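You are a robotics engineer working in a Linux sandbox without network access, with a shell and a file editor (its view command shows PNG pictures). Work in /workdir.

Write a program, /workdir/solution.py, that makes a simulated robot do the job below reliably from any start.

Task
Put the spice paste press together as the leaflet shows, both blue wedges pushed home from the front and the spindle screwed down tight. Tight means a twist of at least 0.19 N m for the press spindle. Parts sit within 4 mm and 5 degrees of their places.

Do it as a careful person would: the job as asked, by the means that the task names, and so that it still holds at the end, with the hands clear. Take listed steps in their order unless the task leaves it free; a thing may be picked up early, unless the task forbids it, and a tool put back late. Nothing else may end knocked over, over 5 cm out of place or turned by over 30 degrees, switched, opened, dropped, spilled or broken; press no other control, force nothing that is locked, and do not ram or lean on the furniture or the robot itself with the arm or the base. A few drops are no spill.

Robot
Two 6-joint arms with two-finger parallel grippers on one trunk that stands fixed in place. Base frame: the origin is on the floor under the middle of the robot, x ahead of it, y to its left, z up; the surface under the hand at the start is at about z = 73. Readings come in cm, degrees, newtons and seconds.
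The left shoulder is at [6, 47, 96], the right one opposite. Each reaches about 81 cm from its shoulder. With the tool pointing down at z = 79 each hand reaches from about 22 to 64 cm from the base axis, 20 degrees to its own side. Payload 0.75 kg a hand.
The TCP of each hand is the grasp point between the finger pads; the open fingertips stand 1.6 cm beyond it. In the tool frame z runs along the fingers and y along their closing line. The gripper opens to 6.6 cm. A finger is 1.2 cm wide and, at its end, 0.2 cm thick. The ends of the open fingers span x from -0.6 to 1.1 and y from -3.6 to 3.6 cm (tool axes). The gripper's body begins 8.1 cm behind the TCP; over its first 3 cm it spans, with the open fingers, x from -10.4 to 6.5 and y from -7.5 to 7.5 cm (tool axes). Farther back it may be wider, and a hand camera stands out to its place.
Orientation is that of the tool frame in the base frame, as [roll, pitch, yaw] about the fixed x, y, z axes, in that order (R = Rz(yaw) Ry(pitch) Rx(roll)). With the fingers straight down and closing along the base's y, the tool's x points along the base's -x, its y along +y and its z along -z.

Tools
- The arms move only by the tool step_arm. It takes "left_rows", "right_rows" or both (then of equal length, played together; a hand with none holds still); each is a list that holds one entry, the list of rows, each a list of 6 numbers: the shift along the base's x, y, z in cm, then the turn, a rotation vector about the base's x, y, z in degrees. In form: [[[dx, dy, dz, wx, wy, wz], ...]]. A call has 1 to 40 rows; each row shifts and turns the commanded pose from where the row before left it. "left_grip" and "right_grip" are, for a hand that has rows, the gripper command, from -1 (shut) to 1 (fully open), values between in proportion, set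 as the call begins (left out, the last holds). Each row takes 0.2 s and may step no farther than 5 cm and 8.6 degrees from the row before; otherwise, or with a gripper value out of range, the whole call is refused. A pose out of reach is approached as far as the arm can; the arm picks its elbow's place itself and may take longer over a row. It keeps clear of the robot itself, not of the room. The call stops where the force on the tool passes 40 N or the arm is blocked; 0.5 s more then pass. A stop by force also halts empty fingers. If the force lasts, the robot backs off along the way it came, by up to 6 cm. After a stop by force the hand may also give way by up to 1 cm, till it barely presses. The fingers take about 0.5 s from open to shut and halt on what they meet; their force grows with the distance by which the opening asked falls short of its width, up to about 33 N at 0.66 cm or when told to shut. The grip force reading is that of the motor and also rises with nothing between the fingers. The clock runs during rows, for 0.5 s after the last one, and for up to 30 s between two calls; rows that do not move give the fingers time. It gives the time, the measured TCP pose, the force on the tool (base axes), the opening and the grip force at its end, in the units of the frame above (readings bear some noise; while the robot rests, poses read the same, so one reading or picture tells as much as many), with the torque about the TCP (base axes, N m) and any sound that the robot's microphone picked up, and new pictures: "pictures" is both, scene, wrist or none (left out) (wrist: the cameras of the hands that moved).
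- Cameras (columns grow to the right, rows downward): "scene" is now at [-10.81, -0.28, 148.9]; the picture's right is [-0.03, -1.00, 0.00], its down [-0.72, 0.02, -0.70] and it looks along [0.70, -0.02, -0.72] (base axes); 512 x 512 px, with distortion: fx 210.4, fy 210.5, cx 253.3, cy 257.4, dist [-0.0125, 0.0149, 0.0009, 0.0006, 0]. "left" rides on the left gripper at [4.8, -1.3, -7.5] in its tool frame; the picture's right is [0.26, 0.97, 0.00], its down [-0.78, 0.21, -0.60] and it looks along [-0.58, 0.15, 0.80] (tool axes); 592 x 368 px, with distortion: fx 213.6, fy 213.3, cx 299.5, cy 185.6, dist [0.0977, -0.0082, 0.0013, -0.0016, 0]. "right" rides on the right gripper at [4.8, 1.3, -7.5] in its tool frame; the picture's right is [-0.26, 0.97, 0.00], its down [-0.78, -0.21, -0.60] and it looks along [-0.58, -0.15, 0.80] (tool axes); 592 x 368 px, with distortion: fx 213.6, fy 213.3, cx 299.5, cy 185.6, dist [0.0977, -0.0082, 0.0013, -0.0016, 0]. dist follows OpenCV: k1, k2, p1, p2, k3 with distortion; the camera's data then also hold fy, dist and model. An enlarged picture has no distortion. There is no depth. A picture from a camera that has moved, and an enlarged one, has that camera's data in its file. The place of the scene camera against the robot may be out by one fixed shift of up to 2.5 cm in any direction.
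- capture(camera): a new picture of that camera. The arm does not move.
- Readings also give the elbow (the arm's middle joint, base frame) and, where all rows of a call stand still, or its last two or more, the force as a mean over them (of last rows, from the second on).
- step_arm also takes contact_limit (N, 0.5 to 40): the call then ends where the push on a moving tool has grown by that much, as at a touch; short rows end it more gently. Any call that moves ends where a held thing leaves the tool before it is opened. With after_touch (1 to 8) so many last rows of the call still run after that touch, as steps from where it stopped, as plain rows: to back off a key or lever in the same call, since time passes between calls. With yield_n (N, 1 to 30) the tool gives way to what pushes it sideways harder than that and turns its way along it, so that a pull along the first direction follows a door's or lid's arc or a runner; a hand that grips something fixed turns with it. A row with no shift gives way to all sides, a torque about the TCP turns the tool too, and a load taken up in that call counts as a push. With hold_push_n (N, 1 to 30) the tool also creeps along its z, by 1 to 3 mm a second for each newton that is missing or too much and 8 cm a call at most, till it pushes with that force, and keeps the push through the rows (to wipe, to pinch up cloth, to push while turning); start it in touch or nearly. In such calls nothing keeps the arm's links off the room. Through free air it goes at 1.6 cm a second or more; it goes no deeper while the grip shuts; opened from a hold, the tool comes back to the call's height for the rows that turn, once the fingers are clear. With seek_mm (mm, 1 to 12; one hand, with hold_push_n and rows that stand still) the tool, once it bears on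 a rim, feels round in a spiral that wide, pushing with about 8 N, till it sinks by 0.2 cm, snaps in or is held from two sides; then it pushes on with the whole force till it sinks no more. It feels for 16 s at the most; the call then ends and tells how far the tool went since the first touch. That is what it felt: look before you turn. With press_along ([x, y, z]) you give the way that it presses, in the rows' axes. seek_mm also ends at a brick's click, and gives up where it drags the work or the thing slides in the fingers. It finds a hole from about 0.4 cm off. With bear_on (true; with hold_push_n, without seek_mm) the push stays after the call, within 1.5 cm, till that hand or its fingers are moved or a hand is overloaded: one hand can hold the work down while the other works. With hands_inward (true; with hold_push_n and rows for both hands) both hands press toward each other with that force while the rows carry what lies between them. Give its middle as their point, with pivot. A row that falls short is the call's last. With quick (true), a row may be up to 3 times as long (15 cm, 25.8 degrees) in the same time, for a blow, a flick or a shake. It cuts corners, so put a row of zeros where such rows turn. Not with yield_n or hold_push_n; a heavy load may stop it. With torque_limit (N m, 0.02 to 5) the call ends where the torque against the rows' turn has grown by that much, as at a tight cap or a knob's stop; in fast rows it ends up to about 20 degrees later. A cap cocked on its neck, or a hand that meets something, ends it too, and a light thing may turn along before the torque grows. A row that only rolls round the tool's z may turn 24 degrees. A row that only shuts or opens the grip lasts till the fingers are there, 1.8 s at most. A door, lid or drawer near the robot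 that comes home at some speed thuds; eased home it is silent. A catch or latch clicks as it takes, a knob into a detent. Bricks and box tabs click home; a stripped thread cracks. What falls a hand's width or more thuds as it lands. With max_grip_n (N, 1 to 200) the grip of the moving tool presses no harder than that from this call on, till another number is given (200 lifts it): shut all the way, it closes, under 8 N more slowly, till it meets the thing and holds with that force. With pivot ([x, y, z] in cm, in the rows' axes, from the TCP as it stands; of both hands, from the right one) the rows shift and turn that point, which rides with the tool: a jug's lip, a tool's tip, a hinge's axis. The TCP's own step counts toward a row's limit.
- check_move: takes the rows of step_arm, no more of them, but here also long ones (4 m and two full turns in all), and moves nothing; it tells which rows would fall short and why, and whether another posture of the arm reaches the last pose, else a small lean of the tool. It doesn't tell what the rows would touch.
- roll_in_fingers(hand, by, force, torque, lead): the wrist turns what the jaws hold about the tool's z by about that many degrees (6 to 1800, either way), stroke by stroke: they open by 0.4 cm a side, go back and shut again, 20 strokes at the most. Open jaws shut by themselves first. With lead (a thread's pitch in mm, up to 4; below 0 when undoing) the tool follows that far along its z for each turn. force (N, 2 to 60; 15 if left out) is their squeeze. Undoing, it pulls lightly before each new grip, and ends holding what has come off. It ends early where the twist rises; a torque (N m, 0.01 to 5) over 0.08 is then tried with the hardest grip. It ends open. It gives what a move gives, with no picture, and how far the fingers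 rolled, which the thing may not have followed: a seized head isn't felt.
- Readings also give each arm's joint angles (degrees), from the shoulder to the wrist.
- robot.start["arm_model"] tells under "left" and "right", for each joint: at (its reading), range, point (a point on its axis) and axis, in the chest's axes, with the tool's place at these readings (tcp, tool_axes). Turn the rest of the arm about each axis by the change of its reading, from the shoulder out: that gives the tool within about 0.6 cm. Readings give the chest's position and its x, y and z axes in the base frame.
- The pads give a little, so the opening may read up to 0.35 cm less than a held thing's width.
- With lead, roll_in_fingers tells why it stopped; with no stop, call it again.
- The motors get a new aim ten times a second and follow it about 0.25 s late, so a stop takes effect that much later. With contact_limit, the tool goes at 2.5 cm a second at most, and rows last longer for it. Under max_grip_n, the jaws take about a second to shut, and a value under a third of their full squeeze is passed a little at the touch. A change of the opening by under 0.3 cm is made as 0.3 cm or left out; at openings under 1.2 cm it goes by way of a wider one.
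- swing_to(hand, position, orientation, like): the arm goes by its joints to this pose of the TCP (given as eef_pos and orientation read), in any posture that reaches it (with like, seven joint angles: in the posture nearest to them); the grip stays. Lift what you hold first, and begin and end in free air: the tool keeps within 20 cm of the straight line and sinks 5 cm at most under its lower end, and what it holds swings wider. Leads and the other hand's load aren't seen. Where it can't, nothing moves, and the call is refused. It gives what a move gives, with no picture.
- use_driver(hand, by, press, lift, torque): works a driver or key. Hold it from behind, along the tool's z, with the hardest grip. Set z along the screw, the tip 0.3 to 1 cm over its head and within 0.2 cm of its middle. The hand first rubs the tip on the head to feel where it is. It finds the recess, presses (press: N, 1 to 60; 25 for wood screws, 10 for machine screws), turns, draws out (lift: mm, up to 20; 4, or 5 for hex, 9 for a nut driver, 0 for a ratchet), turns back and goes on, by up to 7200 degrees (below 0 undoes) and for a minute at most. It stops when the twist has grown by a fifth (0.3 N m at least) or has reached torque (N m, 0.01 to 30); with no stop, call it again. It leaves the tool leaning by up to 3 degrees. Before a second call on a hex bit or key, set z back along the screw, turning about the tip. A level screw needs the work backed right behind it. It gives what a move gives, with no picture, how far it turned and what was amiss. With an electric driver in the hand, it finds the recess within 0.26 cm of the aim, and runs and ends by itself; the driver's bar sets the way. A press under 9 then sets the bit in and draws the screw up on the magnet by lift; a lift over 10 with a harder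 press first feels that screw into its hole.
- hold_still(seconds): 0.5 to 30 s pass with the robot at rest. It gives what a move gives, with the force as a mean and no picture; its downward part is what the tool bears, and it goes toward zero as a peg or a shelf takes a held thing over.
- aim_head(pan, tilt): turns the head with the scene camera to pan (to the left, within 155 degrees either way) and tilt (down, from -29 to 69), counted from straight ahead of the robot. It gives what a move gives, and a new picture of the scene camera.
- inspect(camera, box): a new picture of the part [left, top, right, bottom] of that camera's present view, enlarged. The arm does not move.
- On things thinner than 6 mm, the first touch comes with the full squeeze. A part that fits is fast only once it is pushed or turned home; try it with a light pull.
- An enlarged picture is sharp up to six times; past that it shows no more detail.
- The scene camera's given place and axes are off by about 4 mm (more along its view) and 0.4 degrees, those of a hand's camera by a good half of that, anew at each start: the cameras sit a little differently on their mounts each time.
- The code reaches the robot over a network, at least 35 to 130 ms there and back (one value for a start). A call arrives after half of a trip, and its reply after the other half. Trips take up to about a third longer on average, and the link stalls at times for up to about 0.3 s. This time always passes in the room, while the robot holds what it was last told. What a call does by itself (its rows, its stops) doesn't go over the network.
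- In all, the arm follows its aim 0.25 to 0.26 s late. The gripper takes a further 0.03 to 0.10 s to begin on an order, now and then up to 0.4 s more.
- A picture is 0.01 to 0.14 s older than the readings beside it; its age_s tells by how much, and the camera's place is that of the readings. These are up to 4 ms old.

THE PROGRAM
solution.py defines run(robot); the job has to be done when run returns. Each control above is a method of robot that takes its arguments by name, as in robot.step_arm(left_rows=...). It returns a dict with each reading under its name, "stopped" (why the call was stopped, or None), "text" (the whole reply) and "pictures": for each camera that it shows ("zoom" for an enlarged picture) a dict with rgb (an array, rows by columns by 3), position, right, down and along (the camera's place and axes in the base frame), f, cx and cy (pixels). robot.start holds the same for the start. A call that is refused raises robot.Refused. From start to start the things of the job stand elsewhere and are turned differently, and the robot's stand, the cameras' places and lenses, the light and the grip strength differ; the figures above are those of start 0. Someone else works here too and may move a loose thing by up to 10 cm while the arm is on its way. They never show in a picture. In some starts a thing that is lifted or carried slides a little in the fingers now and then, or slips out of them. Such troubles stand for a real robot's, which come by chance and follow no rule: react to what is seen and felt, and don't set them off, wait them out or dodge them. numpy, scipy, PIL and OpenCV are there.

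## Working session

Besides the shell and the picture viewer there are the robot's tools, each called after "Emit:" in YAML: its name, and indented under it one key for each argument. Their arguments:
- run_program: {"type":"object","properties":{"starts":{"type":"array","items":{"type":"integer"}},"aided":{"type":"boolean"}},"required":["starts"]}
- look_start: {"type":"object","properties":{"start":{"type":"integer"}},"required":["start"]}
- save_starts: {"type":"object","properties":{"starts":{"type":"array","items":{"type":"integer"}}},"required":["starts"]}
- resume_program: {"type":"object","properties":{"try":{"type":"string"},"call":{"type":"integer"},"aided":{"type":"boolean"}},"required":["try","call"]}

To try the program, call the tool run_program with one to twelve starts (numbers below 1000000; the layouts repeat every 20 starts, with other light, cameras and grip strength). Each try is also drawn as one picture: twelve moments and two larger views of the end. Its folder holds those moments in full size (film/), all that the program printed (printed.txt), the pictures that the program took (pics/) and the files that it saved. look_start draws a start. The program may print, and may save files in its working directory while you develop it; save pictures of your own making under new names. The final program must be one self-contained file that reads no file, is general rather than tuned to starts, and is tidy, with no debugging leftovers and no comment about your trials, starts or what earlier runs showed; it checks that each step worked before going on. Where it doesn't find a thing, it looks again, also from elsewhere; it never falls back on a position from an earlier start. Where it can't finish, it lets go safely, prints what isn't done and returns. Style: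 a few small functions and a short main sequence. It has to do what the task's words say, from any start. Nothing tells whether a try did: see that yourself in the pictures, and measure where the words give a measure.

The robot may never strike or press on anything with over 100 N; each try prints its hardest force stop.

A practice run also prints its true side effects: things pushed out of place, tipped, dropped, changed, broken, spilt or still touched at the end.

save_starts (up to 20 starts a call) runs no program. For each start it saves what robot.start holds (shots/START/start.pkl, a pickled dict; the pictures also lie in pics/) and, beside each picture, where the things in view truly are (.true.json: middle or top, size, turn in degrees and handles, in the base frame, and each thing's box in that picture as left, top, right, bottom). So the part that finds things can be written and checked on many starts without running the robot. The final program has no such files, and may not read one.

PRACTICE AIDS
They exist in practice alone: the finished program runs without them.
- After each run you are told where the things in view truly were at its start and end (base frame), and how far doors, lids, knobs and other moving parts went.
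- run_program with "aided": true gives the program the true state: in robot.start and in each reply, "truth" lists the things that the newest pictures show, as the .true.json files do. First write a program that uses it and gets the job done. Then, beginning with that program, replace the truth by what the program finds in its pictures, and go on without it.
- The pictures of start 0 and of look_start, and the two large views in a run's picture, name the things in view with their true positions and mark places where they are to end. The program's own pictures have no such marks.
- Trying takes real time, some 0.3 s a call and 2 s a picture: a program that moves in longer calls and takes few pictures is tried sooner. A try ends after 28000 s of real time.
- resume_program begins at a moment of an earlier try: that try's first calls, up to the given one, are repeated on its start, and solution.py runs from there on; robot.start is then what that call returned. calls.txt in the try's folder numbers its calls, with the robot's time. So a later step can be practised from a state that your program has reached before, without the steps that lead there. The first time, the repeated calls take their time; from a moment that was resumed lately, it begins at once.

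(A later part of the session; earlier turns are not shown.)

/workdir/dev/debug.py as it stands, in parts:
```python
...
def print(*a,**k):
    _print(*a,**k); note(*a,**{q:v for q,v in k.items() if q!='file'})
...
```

```bash
cd /workdir; cat src/g_job.py; cat dev/t1.py dev/debug.py dev/ed.py dev/build.py
```

```text
# ---------------------------------------------------------------- the steps

WORKPLACE = at(34, 2.5, TABLE)                          # where both arms reach the press from above
KNOB = 4.8                                              # the width of the spindle's knob
PITCH = 3.0                                             # of the spindle's thread, in mm
TIGHT = 0.27                                            # N m, with a margin over the twist asked for


def approach(cell, arm, thing, G, width):
    """Brings the open fingers around the thing, looking three times on the way."""
    cell.grip({arm: width + 2.2})
    travel(cell, arm, thing.world @ G @ at(z=-FAR))
    for back in (NEAR, 0, None):
        if agreement(cell.look(arm)[1], cell.riders(thing)) < GOOD - 0.1 * (back is None):
            raise Lost(f"the {thing.name} is not where it was")
        if back is not None:
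            cell.reach({arm: thing.world @ G @ at(z=-back)}, within=0.15 + 0.05 * back)


def withdraw(cell, arms):
    """Eases the hands, opens the fingers and draws the hands back along them until they are clear."""
    cell.move({arm: arm.hand.world for arm in arms}, touching=True)
    cell.grip({arm: arm.width + 1.3 for arm in arms})
    cell.reach({arm: arm.hand.world @ at(z=-1.0) for arm in arms}, within=1, tries=1)
    goals = {}
    for arm in arms:
        poses = [arm.hand.world @ at(z=-back) for back in range(4, 13, 2)]
        goals[arm] = max(poses, key=lambda T: min(room(cell, arm, T), 2) + min(arm.slack(T), 0))
    cell.reach(goals, within=1, tries=2)


def slide_base(cell, goal):
    """Slides the base by both its posts to the goal, sideways only where it is clear of the boards."""
    base, holds = cell.base, {}
    if distance(base.world, goal) < 1.5:
        return
    near, far = sorted((base.world, goal), key=lambda T: T[0, 3])
    stations = [at(x=near[0, 3] - far[0, 3]) @ far, goal]
    for arm in cell.arms:
        grips = [grip for grip in base.grips if grip[0][1] * arm.shoulder[1] > 0]
        plan = choose_grip(cell, base, grips, [arm], [[base.world, *stations]])
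        if not plan:
            raise Failed("no way was found to hold the base")
        _, holds[arm], width, _ = plan
        approach(cell, arm, base, holds[arm], width)
    cell.grip({arm: 0 for arm in cell.arms})
    biases = [arm.bias for arm in cell.arms]
    try:
        for T in stations:
            cell.reach({arm: T @ G for arm, G in holds.items()}, within=1.0, tries=3, pace=1.5)
            DEBUG and note("slid", [(step_between(T @ G, arm.hand.world), arm.width) for arm, G in holds.items()])
    finally:
        left, right = (apply(arm.hand.world @ inv(G), (0, G[1, 3], 0)) for arm, G in holds.items())
        across = left - right
        base.put(at(*(left + right)[:2] / 2, TABLE) @ rot(z=np.degrees(np.arctan2(-across[0], across[1]))))
        for arm, bias in zip(cell.arms, biases):
            arm.bias = bias
        withdraw(cell, cell.arms)
    if cell.locate(base, spread(1, 1, 0, 0, 0, 3)) < GOOD or distance(base.world, goal) > 3:
        raise Lost("the base did not follow the hands")
    DEBUG and note("  base off", step_between(goal, base.world))


def in_hand(arm, T):
    """The tool's pose that puts its load at T."""
    return T @ inv(arm.held.world) @ arm.hand.world


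def ways(part, start, stations):
    return [[T, at(z=LIFT) @ T, *stations] for T in (start @ rot(z=turn) for turn in part.turns)]


def pick(cell, part, plan):
    """Takes the part up as planned. Gives the arm."""
    arm, G, width, way = plan
    part.put(way[0])
    for other in cell.arms:
        if other is not arm:
            park(cell, other)
    approach(cell, arm, part, G, width)
    cell.grip({arm: 0})
    DEBUG and note("closed", arm.width, width)
    if abs(arm.width + 0.1 - width) > 0.4:
        raise Lost(f"the fingers missed the {part.name}")
    arm.held, arm.grasp.local = part, np.eye(4)
    part.put(part.world, arm.grasp)
    cell.reach({arm: at(z=LIFT) @ arm.hand.world}, within=1, tries=2, pace=1.5)
    cell.look(arm)
    return arm


def release(cell, arm, T, host=None):
    arm.held.put(T, host)
    arm.held = None
    withdraw(cell, [arm])


def set_down(cell, arm, spot):
    part = arm.held
    travel(cell, arm, in_hand(arm, at(z=3) @ spot))
    cell.look(arm)
    cell.reach({arm: in_hand(arm, at(z=0.7) @ spot)}, pace=1.5)
    cell.move({arm: in_hand(arm, at(z=-0.5) @ spot)}, pace=0.5, touching=True)
    cell.look(arm)
    release(cell, arm, at(*part.world[:2, 3], TABLE) @ rot(z=yaw_of(part.world)))


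def fetch(cell, part):
    """Picks the part up in a grip that suits its seat, if need be after moving it to a better place."""
    seats = [part.goal(gap) for gap in (0, part.entry, part.entry + 3)]
    plan = choose_grip(cell, part, part.grips, cell.arms, ways(part, part.world, seats))
    if plan:
        return pick(cell, part, plan)
    for spot in free_spots(cell, part):
        plan = choose_grip(cell, part, part.rough_grips, cell.arms, ways(part, part.world, [spot]))
        if plan and choose_grip(cell, part, part.grips, cell.arms, ways(part, spot, seats)):
            set_down(cell, pick(cell, part, plan), spot)
            return fetch(cell, part)
    raise Failed(f"no way was found to hold the {part.name}")


def offset(part, rise=0.0):
    """How far the part is out along its way in, and how far its front is off that line."""
    moved = apply(inv(part.goal(0, rise)) @ part.world, part.shape.corners) - part.shape.corners
    out = moved @ part.way_out
    front = part.shape.corners @ part.way_out < (part.shape.corners @ part.way_out).min() + 0.5
    return out[front].max(), norm(moved - out[:, None] * part.way_out)[front].max()


def align(cell, arm, gap, within, tries):
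    """Holds the load so far before its seat, looking and correcting until it is in line."""
    part = arm.held
    for _ in range(tries):
        cell.reach({arm: in_hand(arm, part.goal(gap, 0.25))}, within=0.6 * within, tries=5, pace=1.5)
        cell.look(arm, part.goal(gap)[:3, 3])
        out, off = offset(part, 0.25)
        DEBUG and note("  align %.2f: out %.2f off %.2f" % (gap, out, off), twist(inv(part.goal(gap)) @ part.world))
        if off < within and abs(out - gap) < 2 * within + 0.15:
            break


def push(cell, arm, G, gap):
    """Pushes the load, held by G, toward so far before its seat. Gives how far out it is seen to be then."""
    part = arm.held
    cell.move({arm: part.goal(gap, -0.2) @ G}, pace=0.5, touching=True)
    cell.look(arm, part.goal()[:3, 3])
    DEBUG and note("  push %.2f: out %.2f off %.2f" % (gap, *offset(part)), twist(inv(part.goal()) @ part.world), cell.robot.force(arm))
    return offset(part)[0]


def present(cell, arm):
    """Carries the load to a little before its guides."""
    part = arm.held
    gaps = np.arange(part.entry + 2.5, 16)
    tight = [gap for gap in gaps if room(cell, arm, in_hand(arm, part.goal(gap, 1.8))) < 1.6]
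    top = max(tight, default=gaps[0] - 1) + 1
    travel(cell, arm, in_hand(arm, part.goal(top, 1.8)))
    cell.look(arm, part.goal(top)[:3, 3])
    for gap in np.linspace(top, part.entry + 1.5, int((top - part.entry) / 5) + 2)[:-1]:
        align(cell, arm, gap, 0.35, 3)
    align(cell, arm, part.entry + 1.2, 0.2, 2)


def insert(cell, arm):
    """Sets the load into its guides, trying again where it meets their rim, and pushes it home."""
    part = arm.held
    for attempt in range(6):
        align(cell, arm, part.entry + 0.35, 0.07, 4)
        G = inv(part.world) @ arm.hand.world
        if part.sideways:
            cell.move({arm: part.goal(part.entry + 0.35, -0.2 - 0.1 * attempt) @ G}, pace=0.5, touching=True)
        if push(cell, arm, G, part.entry - 0.9) < part.entry - 0.3:
            for beyond in (0.5, 0.8, 1.1):
                if push(cell, arm, G, -beyond) < (0.2 if part.sideways else 0.5):
                    DEBUG and print(f"{part.name[:5]}:{attempt + 1}", end=" ")
                    return
            back_out(cell, arm)
    raise Lost(f"the {part.name} did not go in")


def back_out(cell, arm):
    part = arm.held
    way = part.goal(part.entry + 1)[:3, 3] - part.goal(offset(part)[0])[:3, 3]
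    cell.reach({arm: at(*way) @ arm.hand.world}, within=1, tries=2, pace=1.0)


def check_seat(cell, arm, part):
    """Makes sure that the part, now let go, is seen on its seat and not much better beside it."""
    pictures, found = cell.look(arm, part.goal()[:3, 3])
    seated, local = agreement(found, [part]), part.local
    DEBUG and note("  seat %.2f" % seated)
    if seated < GOOD:
        free = best_fit(pictures, [part], cell.things + cell.robot_bodies(), part, ASKEW)
        DEBUG and print("  seat %.2f free %.2f" % (seated, free), twist(inv(part.goal()) @ part.world))
        if free > seated + 0.2 and distance(part.world, part.goal()) > 0.35:
            part.put(part.world)
            raise Lost(f"the {part.name} is not on its seat")
        part.local = local


def mount(cell, part):
    if part.parent is part.host:
        return
    arm = next((arm for arm in cell.arms if arm.held is part), None) or fetch(cell, part)
    DEBUG and checkpoint(cell, "picked " + part.name)
    present(cell, arm)
    try:
        insert(cell, arm)
    except Lost:
        back_out(cell, arm)
        raise
    release(cell, arm, part.goal(), part.host)
    check_seat(cell, arm, part)


def tighten(cell, spindle):
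    """Screws the spindle down until the twist is reached."""
    def ease(arm, G):
        tools = [spindle.host.world @ G @ at(z=-back) for back in (0, FAR)]
        return min(10, *map(arm.slack, tools)) - 0.05 * abs(arm.joints_for(tools[0])[5] + 70)

    grips = [spindle.seat @ at(z=6.2) @ rot(z=yaw) @ rot(y=180) for yaw in range(0, 360, 15)]
    arm, G = max(itertools.product(cell.arms, grips), key=lambda hold: ease(*hold))
    for other in cell.arms:
        if other is not arm:
            park(cell, other)
    approach(cell, arm, spindle.host, G, KNOB)
    for _ in range(4):
        start = arm.joints
        reply = cell.read(cell.robot.roll_in_fingers(hand=arm.side, by=1800, force=20, torque=TIGHT, lead=PITCH))
        DEBUG and print("  roll", start, arm.joints, reply["stopped"], reply.get("fingers rolled"), reply.get("strokes"), arm.width)
        arm.forget_command()
        if reply["stopped"]:
            break
        cell.grip({arm: OPEN})
        cell.reach({arm: spindle.host.world @ at(z=-1.0) @ G}, straight=False)
    spindle.seat = at(z=-0.9)
    spindle.local = spindle.seat
    withdraw(cell, [arm])


def recover(cell):
    """Takes the hands out of the way, with what they still hold, and looks where everything is."""
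    for arm in cell.arms:
        if arm.held and arm.width < 0.1:
            arm.held.put(arm.held.world)
            cell.things.remove(arm.held)
            arm.held = None
        if not arm.held and room(cell, arm, arm.hand.world) < 2:
            withdraw(cell, [arm])
    for arm in cell.arms:
        park(cell, arm)
    cell.review()


def persist(cell, step, *arguments):
    """Does a step; where it goes wrong, looks again and starts it anew."""
    for attempt in range(6):
        try:
            if attempt:
                recover(cell)
            return step(cell, *arguments)
        except Lost as trouble:
            print("Looking again:", trouble)
            DEBUG and checkpoint(cell, "lost", False)
    raise Failed("it went wrong again and again")
@guarded
def run(robot,spy):
    cell=spy[0]=Cell(Spy(robot))
    for arm in cell.arms: park(cell,arm); cell.calibrate(arm)
    cell.survey(); note()
    cell.home=cell.base.world
    checkpoint(cell,'surveyed')
    persist(cell,slide_base,WORKPLACE)
    checkpoint(cell,'slid')
    for part in cell.parts:
        persist(cell,mount,part); checkpoint(cell,'mounted '+part.name)
    persist(cell,tighten,cell.parts[-1]); checkpoint(cell,'tight')
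    persist(cell,slide_base,cell.home); checkpoint(cell,'back')
    for arm in cell.arms: park(cell,arm)


# ================= DEV ONLY
import pickle, time, traceback, os, sys
np.set_printoptions(precision=2,suppress=True,linewidth=200)
_print=print
def note(*a,**k):
    with open('log.txt','a') as f: _print(*a,**k,file=f)
def print(*a,**k):
    _print(*a,**k); note(*a,**{q:v for q,v in k.items() if q!='file'})
SPENT={}
class Spy:
    def __init__(s,robot,n=0): s.r=robot; s.start=robot.start; s.n=n; s.Refused=robot.Refused; s.truth=None; s.calls=[]; s.last=robot.start
    def force(s,arm): return next(np.array(r[arm.side+'_force']) for _,_,_,r in s.calls[::-1] if arm.side+'_force' in r)
    def __getattr__(s,name):
        f=getattr(s.r,name)
        def g(**k):
            t=time.time(); r=f(**k); s.n+=1; SPENT[name]=SPENT.get(name,0)+time.time()-t
            if r.get('truth'): s.truth=r['truth']
            s.calls.append((s.n,name,k,{a:b for a,b in r.items() if a!='pictures'}))
            if r['stopped'] or 'out of reach' in r['text'] or 'sound' in r['text'] or 'heard' in r['text']: note(f'   !! call {s.n} {name}',[l for l in r['text'].split('\n') if not l.startswith(('left_','right_','chest','head','time','left joints','right joints'))])
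            s.last=r
            return r
        return g
def arm_text(arm,G,width,way): return f'{arm.side} at {G[:3,3]} x {G[:3,0]} z {G[:3,2]}'
LOOKS=[0]
def _log(self,arm,pictures,found,before,cov):
    LOOKS[0]+=1
    st=[t for t in self.things if t is not arm.held]
    txt=f'    look@{self.robot.n} {arm.side[0]} '
    for p in pictures:
        f=[e for e in found if e.picture is p]
        txt+=f'[{agreement(f,st):.2f}/{sum(len(e.points) for e in f if e.body is not arm.held)}'+(f' held {agreement(f,[arm.held]):.2f}/{sum(len(e.points) for e in f if e.body is arm.held)}' if arm.held else '')+'] '
    txt+=f'd{twist(inv(before[arm.hand])@arm.hand.local)} s{np.sqrt(np.diag(cov))[[0,3]]}'
    if arm.held: txt+=f' grasp{twist(arm.grasp.local)}'
    note(txt)
    ims=[draw(p,found,1.5 if k==0 else 552/p.extent[1]) for k,p in enumerate(pictures)]
    h=min(i.shape[0] for i in ims)
    cv2.imwrite(f'look{self.robot.n:04d}.jpg',np.hstack([i[:h] for i in ims])[:,:,::-1])
    CAL.append((arm.side,arm.joints,arm.reported,arm.hand.local,agreement(found)))
CAL=[]
Cell.log=_log
def _plain(cell):
    bodies=[cell.base,*cell.parts,*cell.boards,*cell.stands,*[b for a in cell.arms for b in (a.grasp,a.hand,a.camera)]]
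    ix=lambda b: None if b is None else bodies.index(b)
    return dict(n=cell.robot.n,poses=[(b.local,ix(b.parent)) for b in bodies],
      known=[ix(t) for t in cell.things],arms=[(a.errors,a.cov,a.command,a.bias,a.learnt_at,ix(a.held)) for a in cell.arms],
      head=cell.head.local,wide=dict(rgb=cell.wide.rgb.astype(np.uint8),f=cell.wide.focus[0],fy=cell.wide.focus[1],cx=cell.wide.centre[0],cy=cell.wide.centre[1],dist=cell.wide.dist),tc=cell.table_colour,
      back=cell.limits[-1].shape.corners[:,0].min(),home=getattr(cell,'home',None),start={'arm_model':cell.robot.start['arm_model'],'pictures':{k:{a:b for a,b in v.items() if a!='rgb'} for k,v in cell.robot.start['pictures'].items()}})
def checkpoint(cell,name,quiet=True):
    (note if quiet else print)(f'== {name}: call {cell.robot.n} t={time.time()-T0:.0f}s')
    pickle.dump(_plain(cell),open(f'cp{cell.robot.n:04d}.pkl','wb'))
def restore(robot,path):
    d=pickle.load(open(path,'rb')); spy=Spy(robot,d['n'])
    spy.start={**robot.start,**d['start']}
    if 'left_eef_pos' not in spy.start:
        spy.start={**spy.step_arm(left_rows=[[[0]*6]]),**d['start']}
    cell=Cell(spy)
    bodies=[cell.base,*cell.parts,*cell.boards,*cell.stands,*[b for a in cell.arms for b in (a.grasp,a.hand,a.camera)]]
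    for b,(T,p) in zip(bodies,d['poses']): b.local,b.parent=T,None if p is None else bodies[p]
    cell.things=[bodies[i] for i in d['known']]
    for a,v in zip(cell.arms,d['arms']):
        a.errors,a.cov,a.command,a.bias,a.learnt_at=v[:5]; a.held=None if v[5] is None else bodies[v[5]]; a.read(spy.start)
    cell.head=Body('head',local=d['head']); cell.wide=Picture(d['wide'],cell.head); cell.table_colour=d['tc']; cell.home=d['home']
    cell.limits.append(Body('back',Shape([box((d['back'],150),150,(0,200))],pitch=50)))
    return cell
T0=time.time()
def guarded(main):
    def run(robot):
        spy=[None]
        try: main(robot,spy)
        except Exception as e: note(traceback.format_exc()); print('EXC',repr(e))
        if spy[0] is not None: pickle.dump((spy[0].robot.calls,CAL),open('calls.pkl','wb'))
        note('real time',round(time.time()-T0),{k:round(v) for k,v in SPENT.items()})
    return run
def sub(f,a,b):
    f='/workdir/'+f; s=open(f).read(); assert s.count(a)==1,(f,a,s.count(a)); open(f,'w').write(s.replace(a,b))
def between(f,a,b,new):
    """replace from a up to (not including) b; b None = end of file"""
    f='/workdir/'+f; s=open(f).read(); assert s.count(a)==1,(f,a,s.count(a)); i=s.index(a); j=len(s) if b is None else s.index(b,i+1); open(f,'w').write(s[:i]+new+s[j:])
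A,B,C,D,E,F,G=('src/'+n+'.py' for n in 'a_geom b_models c_see d_arm e_cell f_plan g_job'.split())
import glob,sys,re
src=''.join(open(f).read() for f in sorted(glob.glob('/workdir/src/*.py')))
if len(sys.argv)>1:
    src+='\n\n'+open('/workdir/dev/draw.py').read()+open('/workdir/dev/debug.py').read()+open(sys.argv[1]).read()
else:
    src=re.sub(r'^ *DEBUG and .*\n','',src,flags=re.M)
open('/workdir/solution.py','w').write(src); compile(src,'s','exec'); print(len(src.split('\n')),'lines')
```

```bash
cd /workdir; ls runs | tail -20; grep -n "==" runs/028_start6/log.txt | head -20; awk '/picked short/{f=1} f{print; n++} n>90{exit}' runs/028_start6/log.txt | cut -c1-230
```

```text
019_start0
020_start0
021_start0
022_start0
023_start0
024_start0
025_start0
026_start0
027_start0
027_start1
027_start2
028_start0
028_start1
028_start2
028_start3
028_start4
028_start5
028_start6
028_start7
029_start0
4:== surveyed: call 8 t=84s
16:== slid: call 39 t=164s
23:== picked mould frame: call 54 t=189s
45:== mounted mould frame: call 110 t=262s
52:== picked long divider: call 125 t=282s
72:== mounted long divider: call 180 t=365s
79:== picked short divider: call 191 t=382s
155:== lost: call 375 t=717s
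157:== picked short divider: call 387 t=748s
210:== lost: call 503 t=966s
212:== picked short divider: call 515 t=1001s
409:== lost: call 725 t=1270s
411:== picked short divider: call 738 t=1312s
610:== lost: call 944 t=1552s
612:== picked short divider: call 957 t=1593s
808:== lost: call 1162 t=1864s
810:== picked short divider: call 1175 t=1909s
1006:== lost: call 1382 t=2193s
== picked short divider: call 191 t=382s
    look@196 l [0.81/802 held 0.71/57] [0.80/1852 held 0.75/57] d[ 0.02 -0.04  0.03 -0.19  0.16  0.05] s[0.32 0.65] grasp[-0.   -0.03 -0.03  0.66 -0.02 -0.12]
    look@201 l [0.81/839 held 0.73/56] [0.80/1866 held 0.76/58] d[ 0.01  0.02  0.    0.01  0.05 -0.03] s[0.08 0.2 ] grasp[ 0.   -0.03 -0.03  0.66 -0.12 -0.15]
  align 5.90: out 6.00 off 0.19 [-0.08 -0.16  0.09 -0.26  0.19  0.09]
    look@206 l [0.82/730 held 0.72/57] [0.80/1821 held 0.76/56] d[-0.01 -0.03  0.02  0.01  0.08  0.04] s[0.09 0.22] grasp[-0.01 -0.03 -0.04  0.63  0.04 -0.15]
  align 4.60: out 4.59 off 0.12 [ 0.11  0.05 -0.03  0.18 -0.18 -0.07]
    look@213 l [0.82/667 held 0.72/57] [0.80/1819 held 0.76/55] d[-0.01  0.01 -0.01 -0.   -0.05 -0.01] s[0.07 0.18] grasp[-0.01 -0.03 -0.04  0.64  0.02 -0.14]
  align 3.75: out 3.88 off 0.08 [-0.05 -0.03  0.13 -0.09  0.02  0.36]
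    look@220 l [0.82/698 held 0.73/55] [0.80/1821 held 0.75/56] d[ 0.02  0.01  0.   -0.03  0.01 -0.  ] s[0.06 0.16] grasp[-0.02 -0.03 -0.04  0.63  0.04 -0.14]
  align 3.75: out 3.98 off 0.16 [-0.03 -0.14  0.22 -0.33  0.13 -0.23]
    look@227 l [0.82/675 held 0.72/57] [0.80/1820 held 0.76/55] d[-0.01 -0.02  0.01  0.01  0.03  0.04] s[0.06 0.16] grasp[-0.01 -0.03 -0.04  0.62  0.03 -0.14]
  align 3.75: out 3.91 off 0.06 [-0.05 -0.01  0.15  0.05  0.15  0.33]
  slipped 0.58 0.73 [-0.13 -0.07 -0.31  0.77  8.71  0.69]
    look@230 l [0.80/522 held 0.70/56] [0.79/1722 held 0.73/52] d[ 0.02 -0.   -0.03 -0.02  0.01 -0.  ] s[0.09 0.22] grasp[ 0.01  0.   -0.03  0.05  0.23 -0.21]
  push 2.50: out 3.36 off 0.43 [-0.37  0.07  2.61  0.19  9.07 -0.74] [ 2.  -2.3  7. ]
    look@237 l [0.82/732 held 0.64/58] [0.80/1702 held 0.64/33] d[ 0.03  0.01  0.01 -0.07  0.08  0.08] s[0.17 0.41] grasp[-0.08  0.   -0.16  0.12  1.2  -0.07]
  align 3.75: out 4.04 off 0.06 [-0.05 -0.01  0.23  0.07  0.75 -0.26]
    look@240 l [0.81/646 held 0.66/56] [0.78/1569 held 0.67/29] d[ 0.03 -0.03  0.01  0.05  0.    0.01] s[0.09 0.22] grasp[-0.02  0.02 -0.17  0.21  1.41  0.08]
  push 2.50: out 2.85 off 0.11 [-0.1  -0.02  2.84 -0.2   0.14 -0.42] [-0.8 -0.2  5.8]
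  slipped 0.15 0.67 [-0.29 -0.05 -0.34 -0.78 15.26  0.47]
    look@243 l [0.81/487 held 0.64/55] [0.79/1489 held 0.57/25] d[-0.    0.   -0.    0.19  0.12  0.03] s[0.1  0.23] grasp[ 0.01  0.   -0.03 -0.22  0.78 -0.29]
  push -0.50: out 3.43 off 0.79 [-0.62 -0.16  2.27  0.29 14.12 -0.34] [-8.   8.7 23.7]
    look@246 l [0.81/478 held 0.61/51] [0.79/1514 held 0.60/22] d[ 0.02  0.01  0.02 -0.03 -0.03 -0.01] s[0.06 0.17] grasp[-0.02  0.01 -0.1  -0.03  1.53 -0.01]
  push -0.80: out 3.41 off 0.75 [-0.56 -0.16  2.18 -0.14 15.   -0.37] [-14.7  18.8  22.3]
    look@249 l [0.81/442 held 0.65/48] [0.79/1533 held 0.64/19] d[-0.02 -0.03 -0.02 -0.1  -0.06 -0.08] s[0.06 0.16] grasp[-0.03  0.04 -0.26  0.33  2.26 -0.21]
  push -1.10: out 3.26 off 0.65 [-0.46 -0.15  2.01 -0.14 15.34 -0.36] [-13.9  20.5  23.4]
    look@257 l [0.79/730 held 0.72/58] [0.79/1297 held 0.42/8] d[ 0.1   0.02 -0.03 -0.01  0.16  0.14] s[0.22 0.51] grasp[-0.05  0.03 -0.26  0.77  2.07 -0.01]
  align 3.75: out 3.58 off 0.10 [-0.05  0.05 -0.18 -0.26  0.11 -0.37]
    look@264 l [0.79/800 held 0.70/59] [0.80/1344 held 0.49/10] d[-0.01 -0.02 -0.02 -0.05 -0.08 -0.  ] s[0.08 0.19] grasp[-0.03  0.04 -0.26  0.71  2.37 -0.2 ]
  align 3.75: out 4.04 off 0.16 [ 0.06 -0.1   0.28 -0.07  0.15  0.57]
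    look@271 l [0.80/771 held 0.70/58] [0.79/1311 held 0.43/8] d[0.04 0.01 0.02 0.04 0.04 0.07] s[0.07 0.18] grasp[-0.02  0.04 -0.26  0.8   2.13 -0.08]
  align 3.75: out 3.72 off 0.17 [ 0.15  0.07 -0.07 -0.09 -0.43  0.04]
    look@278 l [0.79/748 held 0.71/59] [0.78/1285 held 0.47/9] d[-0.02 -0.01 -0.    0.01  0.01 -0.04] s[0.07 0.16] grasp[-0.05  0.03 -0.27  0.65  2.37 -0.11]
  align 3.75: out 3.81 off 0.24 [-0.15 -0.17  0.04 -0.17  0.3   0.19]
  slipped 0.41 0.72 [-0.27  0.04 -0.1   0.09 10.87 -0.43]
    look@281 l [0.79/621 held 0.70/54] [0.78/1186 held 0.33/5] d[ 0.03  0.01 -0.   -0.01  0.06  0.02] s[0.09 0.21] grasp[ 0.07  0.01 -0.01  0.    0.31 -0.13]
  push 2.50: out 3.45 off 0.41 [-0.32  0.09  2.71  0.3   8.96  0.63] [-1.6 -2.8  7.8]
    look@288 l [0.81/848 held 0.73/55] [0.78/1026 held 0.00/0] d[ 0.03 -0.02 -0.01 -0.02  0.03  0.04] s[0.18 0.44] grasp[ 0.07  0.01 -0.05  0.23  0.91  0.04]
  align 3.75: out 3.82 off 0.19 [-0.01 -0.15  0.02 -0.16  0.59 -0.44]
    look@295 l [0.81/881 held 0.72/54] [0.78/1024 held 0.00/0] d[ 0.01  0.02 -0.01  0.01 -0.01  0.04] s[0.08 0.19] grasp[ 0.07  0.01 -0.05  0.26  0.91  0.03]
  align 3.75: out 3.85 off 0.10 [ 0.06 -0.07  0.09 -0.07 -0.19 -0.13]
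    look@302 l [0.80/840 held 0.71/54] [0.79/980 held 0.00/0] d[ 0.02 -0.01  0.01 -0.03  0.04 -0.01] s[0.06 0.15] grasp[ 0.07  0.01 -0.04  0.26  0.88  0.04]
  align 3.75: out 3.67 off 0.24 [-0.24  0.02 -0.09 -0.06  0.04  0.1 ]
    look@309 l [0.81/870 held 0.70/54] [0.78/1025 held 0.00/0] d[-0.02 -0.02 -0.02  0.01 -0.01 -0.01] s[0.06 0.16] grasp[ 0.07  0.01 -0.05  0.24  0.87  0.03]
  align 3.75: out 3.83 off 0.09 [-0.01 -0.07  0.08  0.01 -0.   -0.25]
  slipped 0.46 0.66 [-0.12  0.01 -0.04  0.37  8.78 -0.03]
    look@312 l [0.78/631 held 0.67/47] [0.78/897 held 0.00/0] d[ 0.04 -0.01  0.04  0.03  0.06  0.08] s[0.09 0.22] grasp[ 0.01  0.    0.01 -0.08  0.25 -0.01]
  push 2.50: out 3.38 off 0.22 [-0.17  0.    2.72 -0.13  7.98 -0.08] [ 1.5 -2.2  5.5]
    look@319 l [0.79/862 held 0.73/49] [0.78/765 held 0.00/0] d[ 0.   -0.06 -0.02 -0.06 -0.1   0.04] s[0.17 0.44] grasp[ 0.02  0.   -0.01 -0.03  0.39 -0.08]
  align 3.75: out 3.56 off 0.19 [-0.17  0.08 -0.19  0.12  0.06 -0.11]
    look@326 l [0.80/883 held 0.72/49] [0.77/771 held 0.00/0] d[ 0.    0.01 -0.01 -0.05  0.04 -0.01] s[0.07 0.17] grasp[ 0.03  0.   -0.01  0.04  0.35 -0.06]
  align 3.75: out 3.78 off 0.06 [ 0.02  0.05 -0.    0.05  0.36  0.14]
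    look@329 l [0.78/666 held 0.70/44] [0.79/651 held 0.00/0] d[ 0.04 -0.02  0.01  0.02  0.03  0.04] s[0.09 0.22] grasp[ 0.02  0.01 -0.01 -0.07  0.4   0.03]
  push 2.50: out 2.81 off 0.10 [ 0.07 -0.05  2.81 -0.07 -0.11 -0.14] [ 0.1 -2.1  3.2]
  slipped 0.03 0.60 [-0.16  0.03 -0.04 -0.49  5.15  1.16]
    look@332 l [0.72/426 held 0.58/20] [0.78/621 held 0.00/0] d[ 0.07  0.02  0.05  0.22 -0.16  0.01] s[0.12 0.28] grasp[ 0.02  0.01 -0.01 -0.06  0.08 -0.02]
  push -0.50: out 1.83 off 0.22 [ 0.21 -0.03  1.59  0.38  2.84 -0.61] [-12.1  22.5  22.1]
    look@335 l [0.67/327 held 0.51/19] [0.79/642 held 0.00/0] d[ 0.01  0.03  0.02  0.1   0.06 -0.07] s[0.08 0.21] grasp[-0.13  0.02 -0.13 -0.01  0.83  0.11]
  push -0.80: out 1.87 off 0.33 [ 0.31  0.    1.52  0.65  4.24 -0.55] [-13.4  21.3  22.9]
    look@338 l [0.67/255 held 0.43/21] [0.78/632 held 0.00/0] d[ 0.   -0.03  0.01  0.05  0.01 -0.08] s[0.07 0.18] grasp[-0.16  0.09 -0.12  0.28  0.7   0.6 ]
  push -1.10: out 1.67 off 0.46 [ 0.43  0.07  1.32  0.93  4.2  -0.67] [-11.8  23.8  23.4]
    look@346 l [0.72/868 held 0.60/43] [0.79/664 held 0.00/0] d[-0.04 -0.01 -0.07 -0.26  0.09  0.25] s[0.13 0.32] grasp[-0.19  0.03 -0.06 -0.41 -0.23 -0.12]
  align 3.75: out 4.01 off 0.32 [ 0.25 -0.11  0.2   0.32 -0.71  1.11]
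    look@353 l [0.72/850 held 0.56/42] [0.79/734 held 0.00/0] d[ 0.01 -0.01 -0.01 -0.1  -0.05 -0.02] s[0.09 0.22] grasp[-0.17  0.03 -0.05 -0.37 -0.19 -0.07]
  align 3.75: out 3.58 off 0.25 [ 0.04  0.19 -0.18  0.68 -0.16 -0.62]
    look@360 l [0.71/831 held 0.56/43] [0.78/711 held 0.00/0] d[-0.    0.01 -0.03  0.02  0.04  0.01] s[0.07 0.16] grasp[-0.17  0.03 -0.05 -0.44 -0.21 -0.06]
  align 3.75: out 3.63 off 0.19 [-0.15  0.11 -0.15  0.19  0.29  0.11]
    look@367 l [0.72/852 held 0.54/42] [0.79/672 held 0.00/0] d[-0.01 -0.    0.02  0.01  0.02  0.02] s[0.07 0.16] grasp[-0.17  0.04 -0.06 -0.53 -0.24 -0.1 ]
  align 3.75: out 3.97 off 0.27 [-0.05 -0.27  0.21 -0.16  0.04  0.02]
    look@370 l [0.77/568 held 0.59/39] [0.77/635 held 0.00/0] d[ 0.07 -0.03  0.01 -0.1   0.06 -0.06] s[0.1  0.25] grasp[-0.28  0.01 -0.07 -0.18  0.3   0.26]
  push 2.50: out 2.84 off 0.20 [ 0.17  0.08  2.81 -0.35  0.36 -0.42] [-0.9  2.7  5.4]
  slipped 0.19 0.52 [-0.55  0.01 -0.23  0.55  9.85  0.85]
    look@373 l [0.75/237 held 0.61/20] [0.78/635 held 0.00/0] d[ 0.    0.01 -0.02  0.15 -0.2   0.08] s[0.11 0.26] grasp[-0.08 -0.06  0.02 -0.03  0.26 -0.15]
  push -0.50: out 2.95 off 0.33 [ 0.24 -0.04  2.23 -0.81  8.71 -1.77] [-12.9  25.4  25.5]
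   !! call 374 step_arm ['stops so far: 1, the hardest at 40 N', 'stopped in row 10 (left hand): the force on the tool passed its limit at 40 N (the readings are from after the stop); the commanded pose is now the measured one']
Looking again: stopped in row 10 (left hand): the force on the tool passed its limit at 40 N (the readings are from after the stop)
== lost: call 375 t=717s
gone: []
== picked short divider: call 387 t=748s
    look@392 l [0.76/767 held 0.64/26] [0.77/804 held 0.00/0] d[ 0.    0.02 -0.05 -0.01  0.29  0.03] s[0.16 0.39] grasp[-0.1  -0.05  0.    0.1   0.58 -0.06]
    look@395 l [0.77/747 held 0.67/27] [0.78/777 held 0.00/0] d[-0.    0.01  0.02 -0.03 -0.04  0.  ] s[0.08 0.18] grasp[-0.09 -0.05  0.01  0.16  0.68 -0.04]
  align 5.90: out 5.79 off 0.07 [-0.05  0.04 -0.14 -0.3   0.39 -0.08]
    look@398 l [0.76/703 held 0.46/26] [0.78/819 held 0.00/0] d[ 0.   -0.02 -0.01  0.05 -0.    0.  ] s[0.08 0.2 ] grasp[-0.1  -0.04  0.   -0.05  0.13 -0.15]
  align 4.60: out 4.74 off 0.06 [-0.02 -0.04  0.1   0.11 -0.48  0.17]
    look@405 l [0.72/564 held 0.52/26] [0.78/813 held 0.00/0] d[ 0.02  0.02 -0.01  0.01  0.03 -0.01] s[0.08 0.19] grasp[-0.1  -0.05  0.    0.11  0.57 -0.06]
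  align 3.75: out 3.88 off 0.06 [ 0.02 -0.03  0.1  -0.12  0.44 -0.29]
  slipped 0.30 0.48 [-0.18 -0.07 -0.01  0.09  8.16 -0.21]
    look@408 l [0.72/143 held 0.49/15] [0.77/800 held 0.00/0] d[ 0.01 -0.01  0.04 -0.03  0.14  0.13] s[0.1  0.23] grasp[ 0.01 -0.    0.    0.01  0.08  0.01]
  push 2.50: out 3.41 off 0.25 [-0.2  -0.05  2.8  -0.33  7.4  -0.24] [-2.3  9.3  6.4]
    look@415 l [0.76/279 held 0.55/16] [0.78/964 held 0.00/0] d[-0.01 -0.05 -0.03 -0.14 -0.25  0.02] s[0.15 0.38] grasp[-0.01 -0.   -0.    0.01  0.3   0.01]
  align 3.75: out 3.70 off 0.11 [-0.11 -0.   -0.05  0.16  0.02  0.13]
```

```bash
cd /workdir; cat dev/fric.py dev/m.py dev/calls.py dev/plan.py dev/replay.py dev/offline.py
```

```text
exec(open('/workdir/dev/offline.py').read())
start=pickle.load(open('/workdir/shots/0/start.pkl','rb'))
def rep(r,s):
    T=at(*r[s+'_eef_pos']); T[:3,:3]=Rotation.from_euler('xyz',r[s+'_orientation'],degrees=True).as_matrix(); return T
def moves(run):
    """side -> rows of (call, cmd before, cmd after, q before, q after, width, epoch, rows)"""
    d=pickle.load(open(f'/workdir/runs/{run}/calls.pkl','rb'))[0]; out={}
    for s in ('left','right'):
        arm=Arm(s,start); C=None; rows=[]; ep=0
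        for n,name,k,r in d:
            if s+'_eef_pos' not in r: continue
            T=rep(r,s); q=arm.inverse(T)
            if C is None or r['stopped'] or 'out of reach' in r['text'] or name=='roll_in_fingers':
                C=T; ep+=1; q0=q; continue
            if s+'_rows' in k:
                c0=arm.inverse(C)
                for row in k[s+'_rows'][0]: C=stepped(C,np.array(row,float))
                rows.append(np.r_[n,c0,arm.inverse(C),q0,q,r[s+'_width'],ep,len(k[s+'_rows'][0])])
            q0=q
        out[s]=np.array(rows)
    return out
if __name__=='__main__':
  for run in sys.argv[1:]:
    M=moves(run)
    for s,A in M.items():
        if len(A)<50: continue
        c1,q0,q1=A[:,7:13],A[:,13:19],A[:,19:25]; lag=c1-q1; dq=q1-q0
        txt=f'{run[-6:]} {s[0]} '
        for j in range(6):
            # half difference of the lag between successive small moves in opposite directions
            k=np.flatnonzero((dq[1:,j]*dq[:-1,j]<0)&(abs(dq[1:,j])>0.15)&(abs(dq[:-1,j])>0.15)&(abs(dq[1:]).max(1)<4)&(A[1:,26]==A[:-1,26]))
            F=(lag[k+1,j]-lag[k,j])*np.sign(dq[k+1,j])/2
            txt+=f'| {np.median(F):.2f}±{(np.percentile(F,84)-np.percentile(F,16))/2:.2f} '
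        print(txt)
import cv2,sys,numpy as np
ims=[cv2.imread(f'/workdir/runs/{a.split(":")[0] if ":" in a else sys.argv[1]}/look{int(a.split(":")[-1]):04d}.jpg') for a in sys.argv[2:]]
w=max(i.shape[1] for i in ims)
cv2.imwrite('/tmp/a.jpg',np.vstack([np.pad(i,((0,0),(0,w-i.shape[1]),(0,0))) for i in ims]))
import pickle,sys,numpy as np
np.set_printoptions(precision=2,suppress=True,linewidth=200)
d=pickle.load(open(f'/workdir/runs/{sys.argv[1]}/calls.pkl','rb'))[0]
a,b=int(sys.argv[2]),int(sys.argv[3]); 
for n,name,k,r in d:
    if a<=n<=b:
        if name in('capture','inspect'): continue
        for s in ('left','right'):
            if s+'_rows' in k or k.get('hand')==s:
                rows=np.array(k[s+'_rows'][0]) if s+'_rows' in k else np.zeros((1,6))
                print(n,name[:5],s[0],len(rows),rows.sum(0),{a:(round(b,2) if isinstance(b,float) else b) for a,b in k.items() if 'rows' not in a},'->',np.array(r[s+'_eef_pos']),np.array(r[s+'_orientation']),'F',np.array(r[s+'_force']),'w',r[s+'_width'],r['stopped'] or '')
exec(open('/workdir/dev/replay.py').read())
def plan_all(cell,work=None):
    work=WORKPLACE if work is None else work
    home=cell.base.world; base=cell.base
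    def slide(goal):
        near, far = sorted((base.world, goal), key=lambda T: T[0, 3])
        st=[at(x=near[0, 3] - far[0, 3]) @ far, goal]
        for arm in cell.arms:
            t=time.time(); p=choose_grip(cell,base,[g for g in base.grips if g[0][1]*arm.shoulder[1]>0],[arm],[[base.world,*st]]); print('   ',p is not None,round(time.time()-t,1))
        base.put(goal)
    slide(work)
    for part in cell.parts:
        t=time.time()
        seats=[part.goal(g) for g in (0,part.entry,part.entry+3)]
        p=choose_grip(cell,part,part.grips,cell.arms,ways(part,part.world,seats))
        if not p:
            for spot in free_spots(cell,part):
                p=choose_grip(cell,part,part.rough_grips,cell.arms,ways(part,part.world,[spot]))
                if p and choose_grip(cell,part,part.grips,cell.arms,ways(part,spot,seats)): print('  via',twist(spot)); break
            else: print('NO WAY',part.name)
        print('   ',round(time.time()-t,1))
        part.put(part.goal(),part.host)
    slide(home)
if __name__=='__main__':
    plan_all(surveyed(sys.argv[1]))
# offline survey from a run's pictures
exec(open('/workdir/dev/offline.py').read())
class Canned:
    Refused=Exception
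    def __init__(s,run):
        s.dir=f'/workdir/runs/{run}/pics/'
        fs=sorted(glob.glob(s.dir+'*.png'),key=lambda f:int(os.path.basename(f).split('_')[0]))
        s.zooms=[f for f in fs if 'zoom' in f]; s.scenes=[f for f in fs if 'scene' in f]; s.fs=fs
        s.start=pickle.load(open('/workdir/shots/0/start.pkl','rb')); s.n=0
    def aim_head(s,**k): return {**s.start,'pictures':{'scene':loadpic(s.scenes[1] if os.path.basename(s.scenes[0]).startswith('000') else s.scenes[0])}}
    def inspect(s,**k): return {'pictures':{'zoom':loadpic(s.zooms.pop(0))}}
def surveyed(run):
    cell=Cell(Canned(run))
    for a in cell.arms: a.read({a.side+'_eef_pos':[24,44*np.sign(a.shoulder[1]),104],a.side+'_orientation':[180,0,180],a.side+'_width':6.6})
    cell.read=lambda r:r
    keep=cell.overview
    def ov(n): cell.pic=keep(n); return cell.pic
    cell.overview=ov
    try: cell.survey()
    except Lost as e: print(e)
    print()
    return cell
exec(open('/workdir/dev/lib.py').read())
exec(open("/workdir/dev/debug.py").read().replace("open(\x27log.txt\x27,\x27a\x27)","open(\x27/dev/null\x27,\x27a\x27)")); note=print=_print
def loadpic(path):
    d=json.load(open(path[:-4]+'.json')); d['rgb']=cv2.imread(path)[:,:,::-1]; return d
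class Fake:
    Refused=Exception
    def __init__(s,start): s.start=start
def reading(run,n):
    for k,name,a,r in pickle.load(open(f'/workdir/runs/{run}/calls.pkl','rb'))[0][::-1]:
        if k<=n and 'left_eef_pos' in r: return r
def cell_at(cp,run,n): return restore(Fake(reading(run,n)),cp)
def pic_of(run,n,kind):
    """the picture that call n took"""
    calls=[l.split() for l in open(f'/workdir/runs/{run}/calls.txt')]
    names={'left':'capture','right':'capture','zoom':'inspect'}
    later=sum(1 for c in calls if c[3]==names[kind] and int(c[0])>n)
    fs=sorted([f for f in glob.glob(f'/workdir/runs/{run}/pics/*.png') if (('zoom' in f)==(kind=='zoom')) and 'scene' not in f],key=lambda f:int(os.path.basename(f).split('_')[0]))
    return loadpic(fs[-1-later])
```

```bash
cd /workdir; python3 dev/m.py 028_start6 227 230 243; python3 -c "
import cv2; i=cv2.imread('/tmp/a.jpg'); print(i.shape); cv2.imwrite('/tmp/a.jpg',cv2.resize(i,None,fx=0.8,fy=0.8,interpolation=cv2.INTER_AREA))"; awk '/picked short/{f=1} f{print; n++} n>50{exit}' runs/028_start2/log.txt | grep -v look@ | cut -c1-200
```

```text
(1656, 1440, 3)
== picked short divider: call 253 t=539s
  align 5.90: out 5.90 off 0.17 [-0.08 -0.14 -0.01 -0.26 -0.16 -0.11]
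  align 4.60: out 4.80 off 0.20 [ 0.19 -0.04  0.15  0.1  -0.6  -0.31]
  align 3.75: out 3.68 off 0.07 [-0.06  0.01 -0.1  -0.01  0.42 -0.14]
  push 2.50: out 2.77 off 0.07 [-0.03  0.04  2.76 -0.23  0.04  0.39] [-4.3  6.1  1.1]
  push -0.50: out 1.60 off 0.11 [ 0.1  -0.05  1.58 -1.13  0.24 -0.11] [-4.8  8.6 16.9]
  push -0.80: out 1.52 off 0.13 [ 0.11 -0.06  1.48 -0.36 -0.36 -0.14] [-14.5  24.4  20.1]
  push -1.10: out 1.38 off 0.18 [ 0.17 -0.05  1.37 -0.38 -0.16 -0.15] [-17.5  26.8  21.3]
  align 3.75: out 3.65 off 0.22 [-0.17  0.1  -0.21 -0.79  1.29 -0.49]
  align 3.75: out 3.92 off 0.11 [-0.04  0.08  0.14  0.08  0.3  -0.24]
  align 3.75: out 3.75 off 0.20 [-0.15 -0.11 -0.02 -0.19  0.21  0.22]
  align 3.75: out 3.90 off 0.24 [ 0.21  0.1   0.15  0.25 -0.06 -0.13]
  slipped 0.57 0.70 [-0.13 -0.13 -0.31  0.63  6.99  0.9 ]
  push 2.50: out 3.43 off 0.33 [-0.29 -0.03  2.91  0.29  6.2  -0.53] [ 1.1 -0.5  5.5]
  align 3.75: out 3.61 off 0.14 [-0.14  0.02 -0.15 -0.28 -0.1  -0.  ]
  align 3.75: out 3.78 off 0.22 [ 0.2   0.07  0.02  0.05  0.07 -0.33]
  align 3.75: out 3.76 off 0.04 [-0.01 -0.03 -0.01  0.    0.22  0.14]
  push 2.50: out 2.89 off 0.06 [ 0.05 -0.02  2.84 -0.24  0.54 -0.06] [0.  2.4 6.8]
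  slipped 0.17 0.73 [-0.36 -0.08 -0.33 -1.17 17.29  0.5 ]
  push -0.50: out 3.50 off 0.82 [-0.62 -0.15  2.2   0.39 15.92 -0.21] [-0.8  0.6 23. ]
  push -0.80: out 3.53 off 0.84 [-0.63 -0.15  2.2   0.19 16.24 -0.19] [-15.8  23.1  22. ]
  push -1.10: out 3.43 off 0.73 [-0.5  -0.16  2.04  0.04 16.97 -0.25] [-16.6  24.8  21.6]
  align 3.75: out 3.76 off 0.12 [-0.1  -0.04 -0.02 -0.44  0.35 -0.33]
  align 3.75: out 3.92 off 0.25 [-0.11 -0.21  0.15 -0.29  0.21 -0.1 ]
  align 3.75: out 3.76 off 0.06 [ 0.02 -0.05  0.   -0.05 -0.04 -0.11]
  push 2.50: out 2.33 off 0.12 [ 0.12 -0.    2.31  0.16 -0.23 -0.36] [ 0.8 -2.9  3.6]
```

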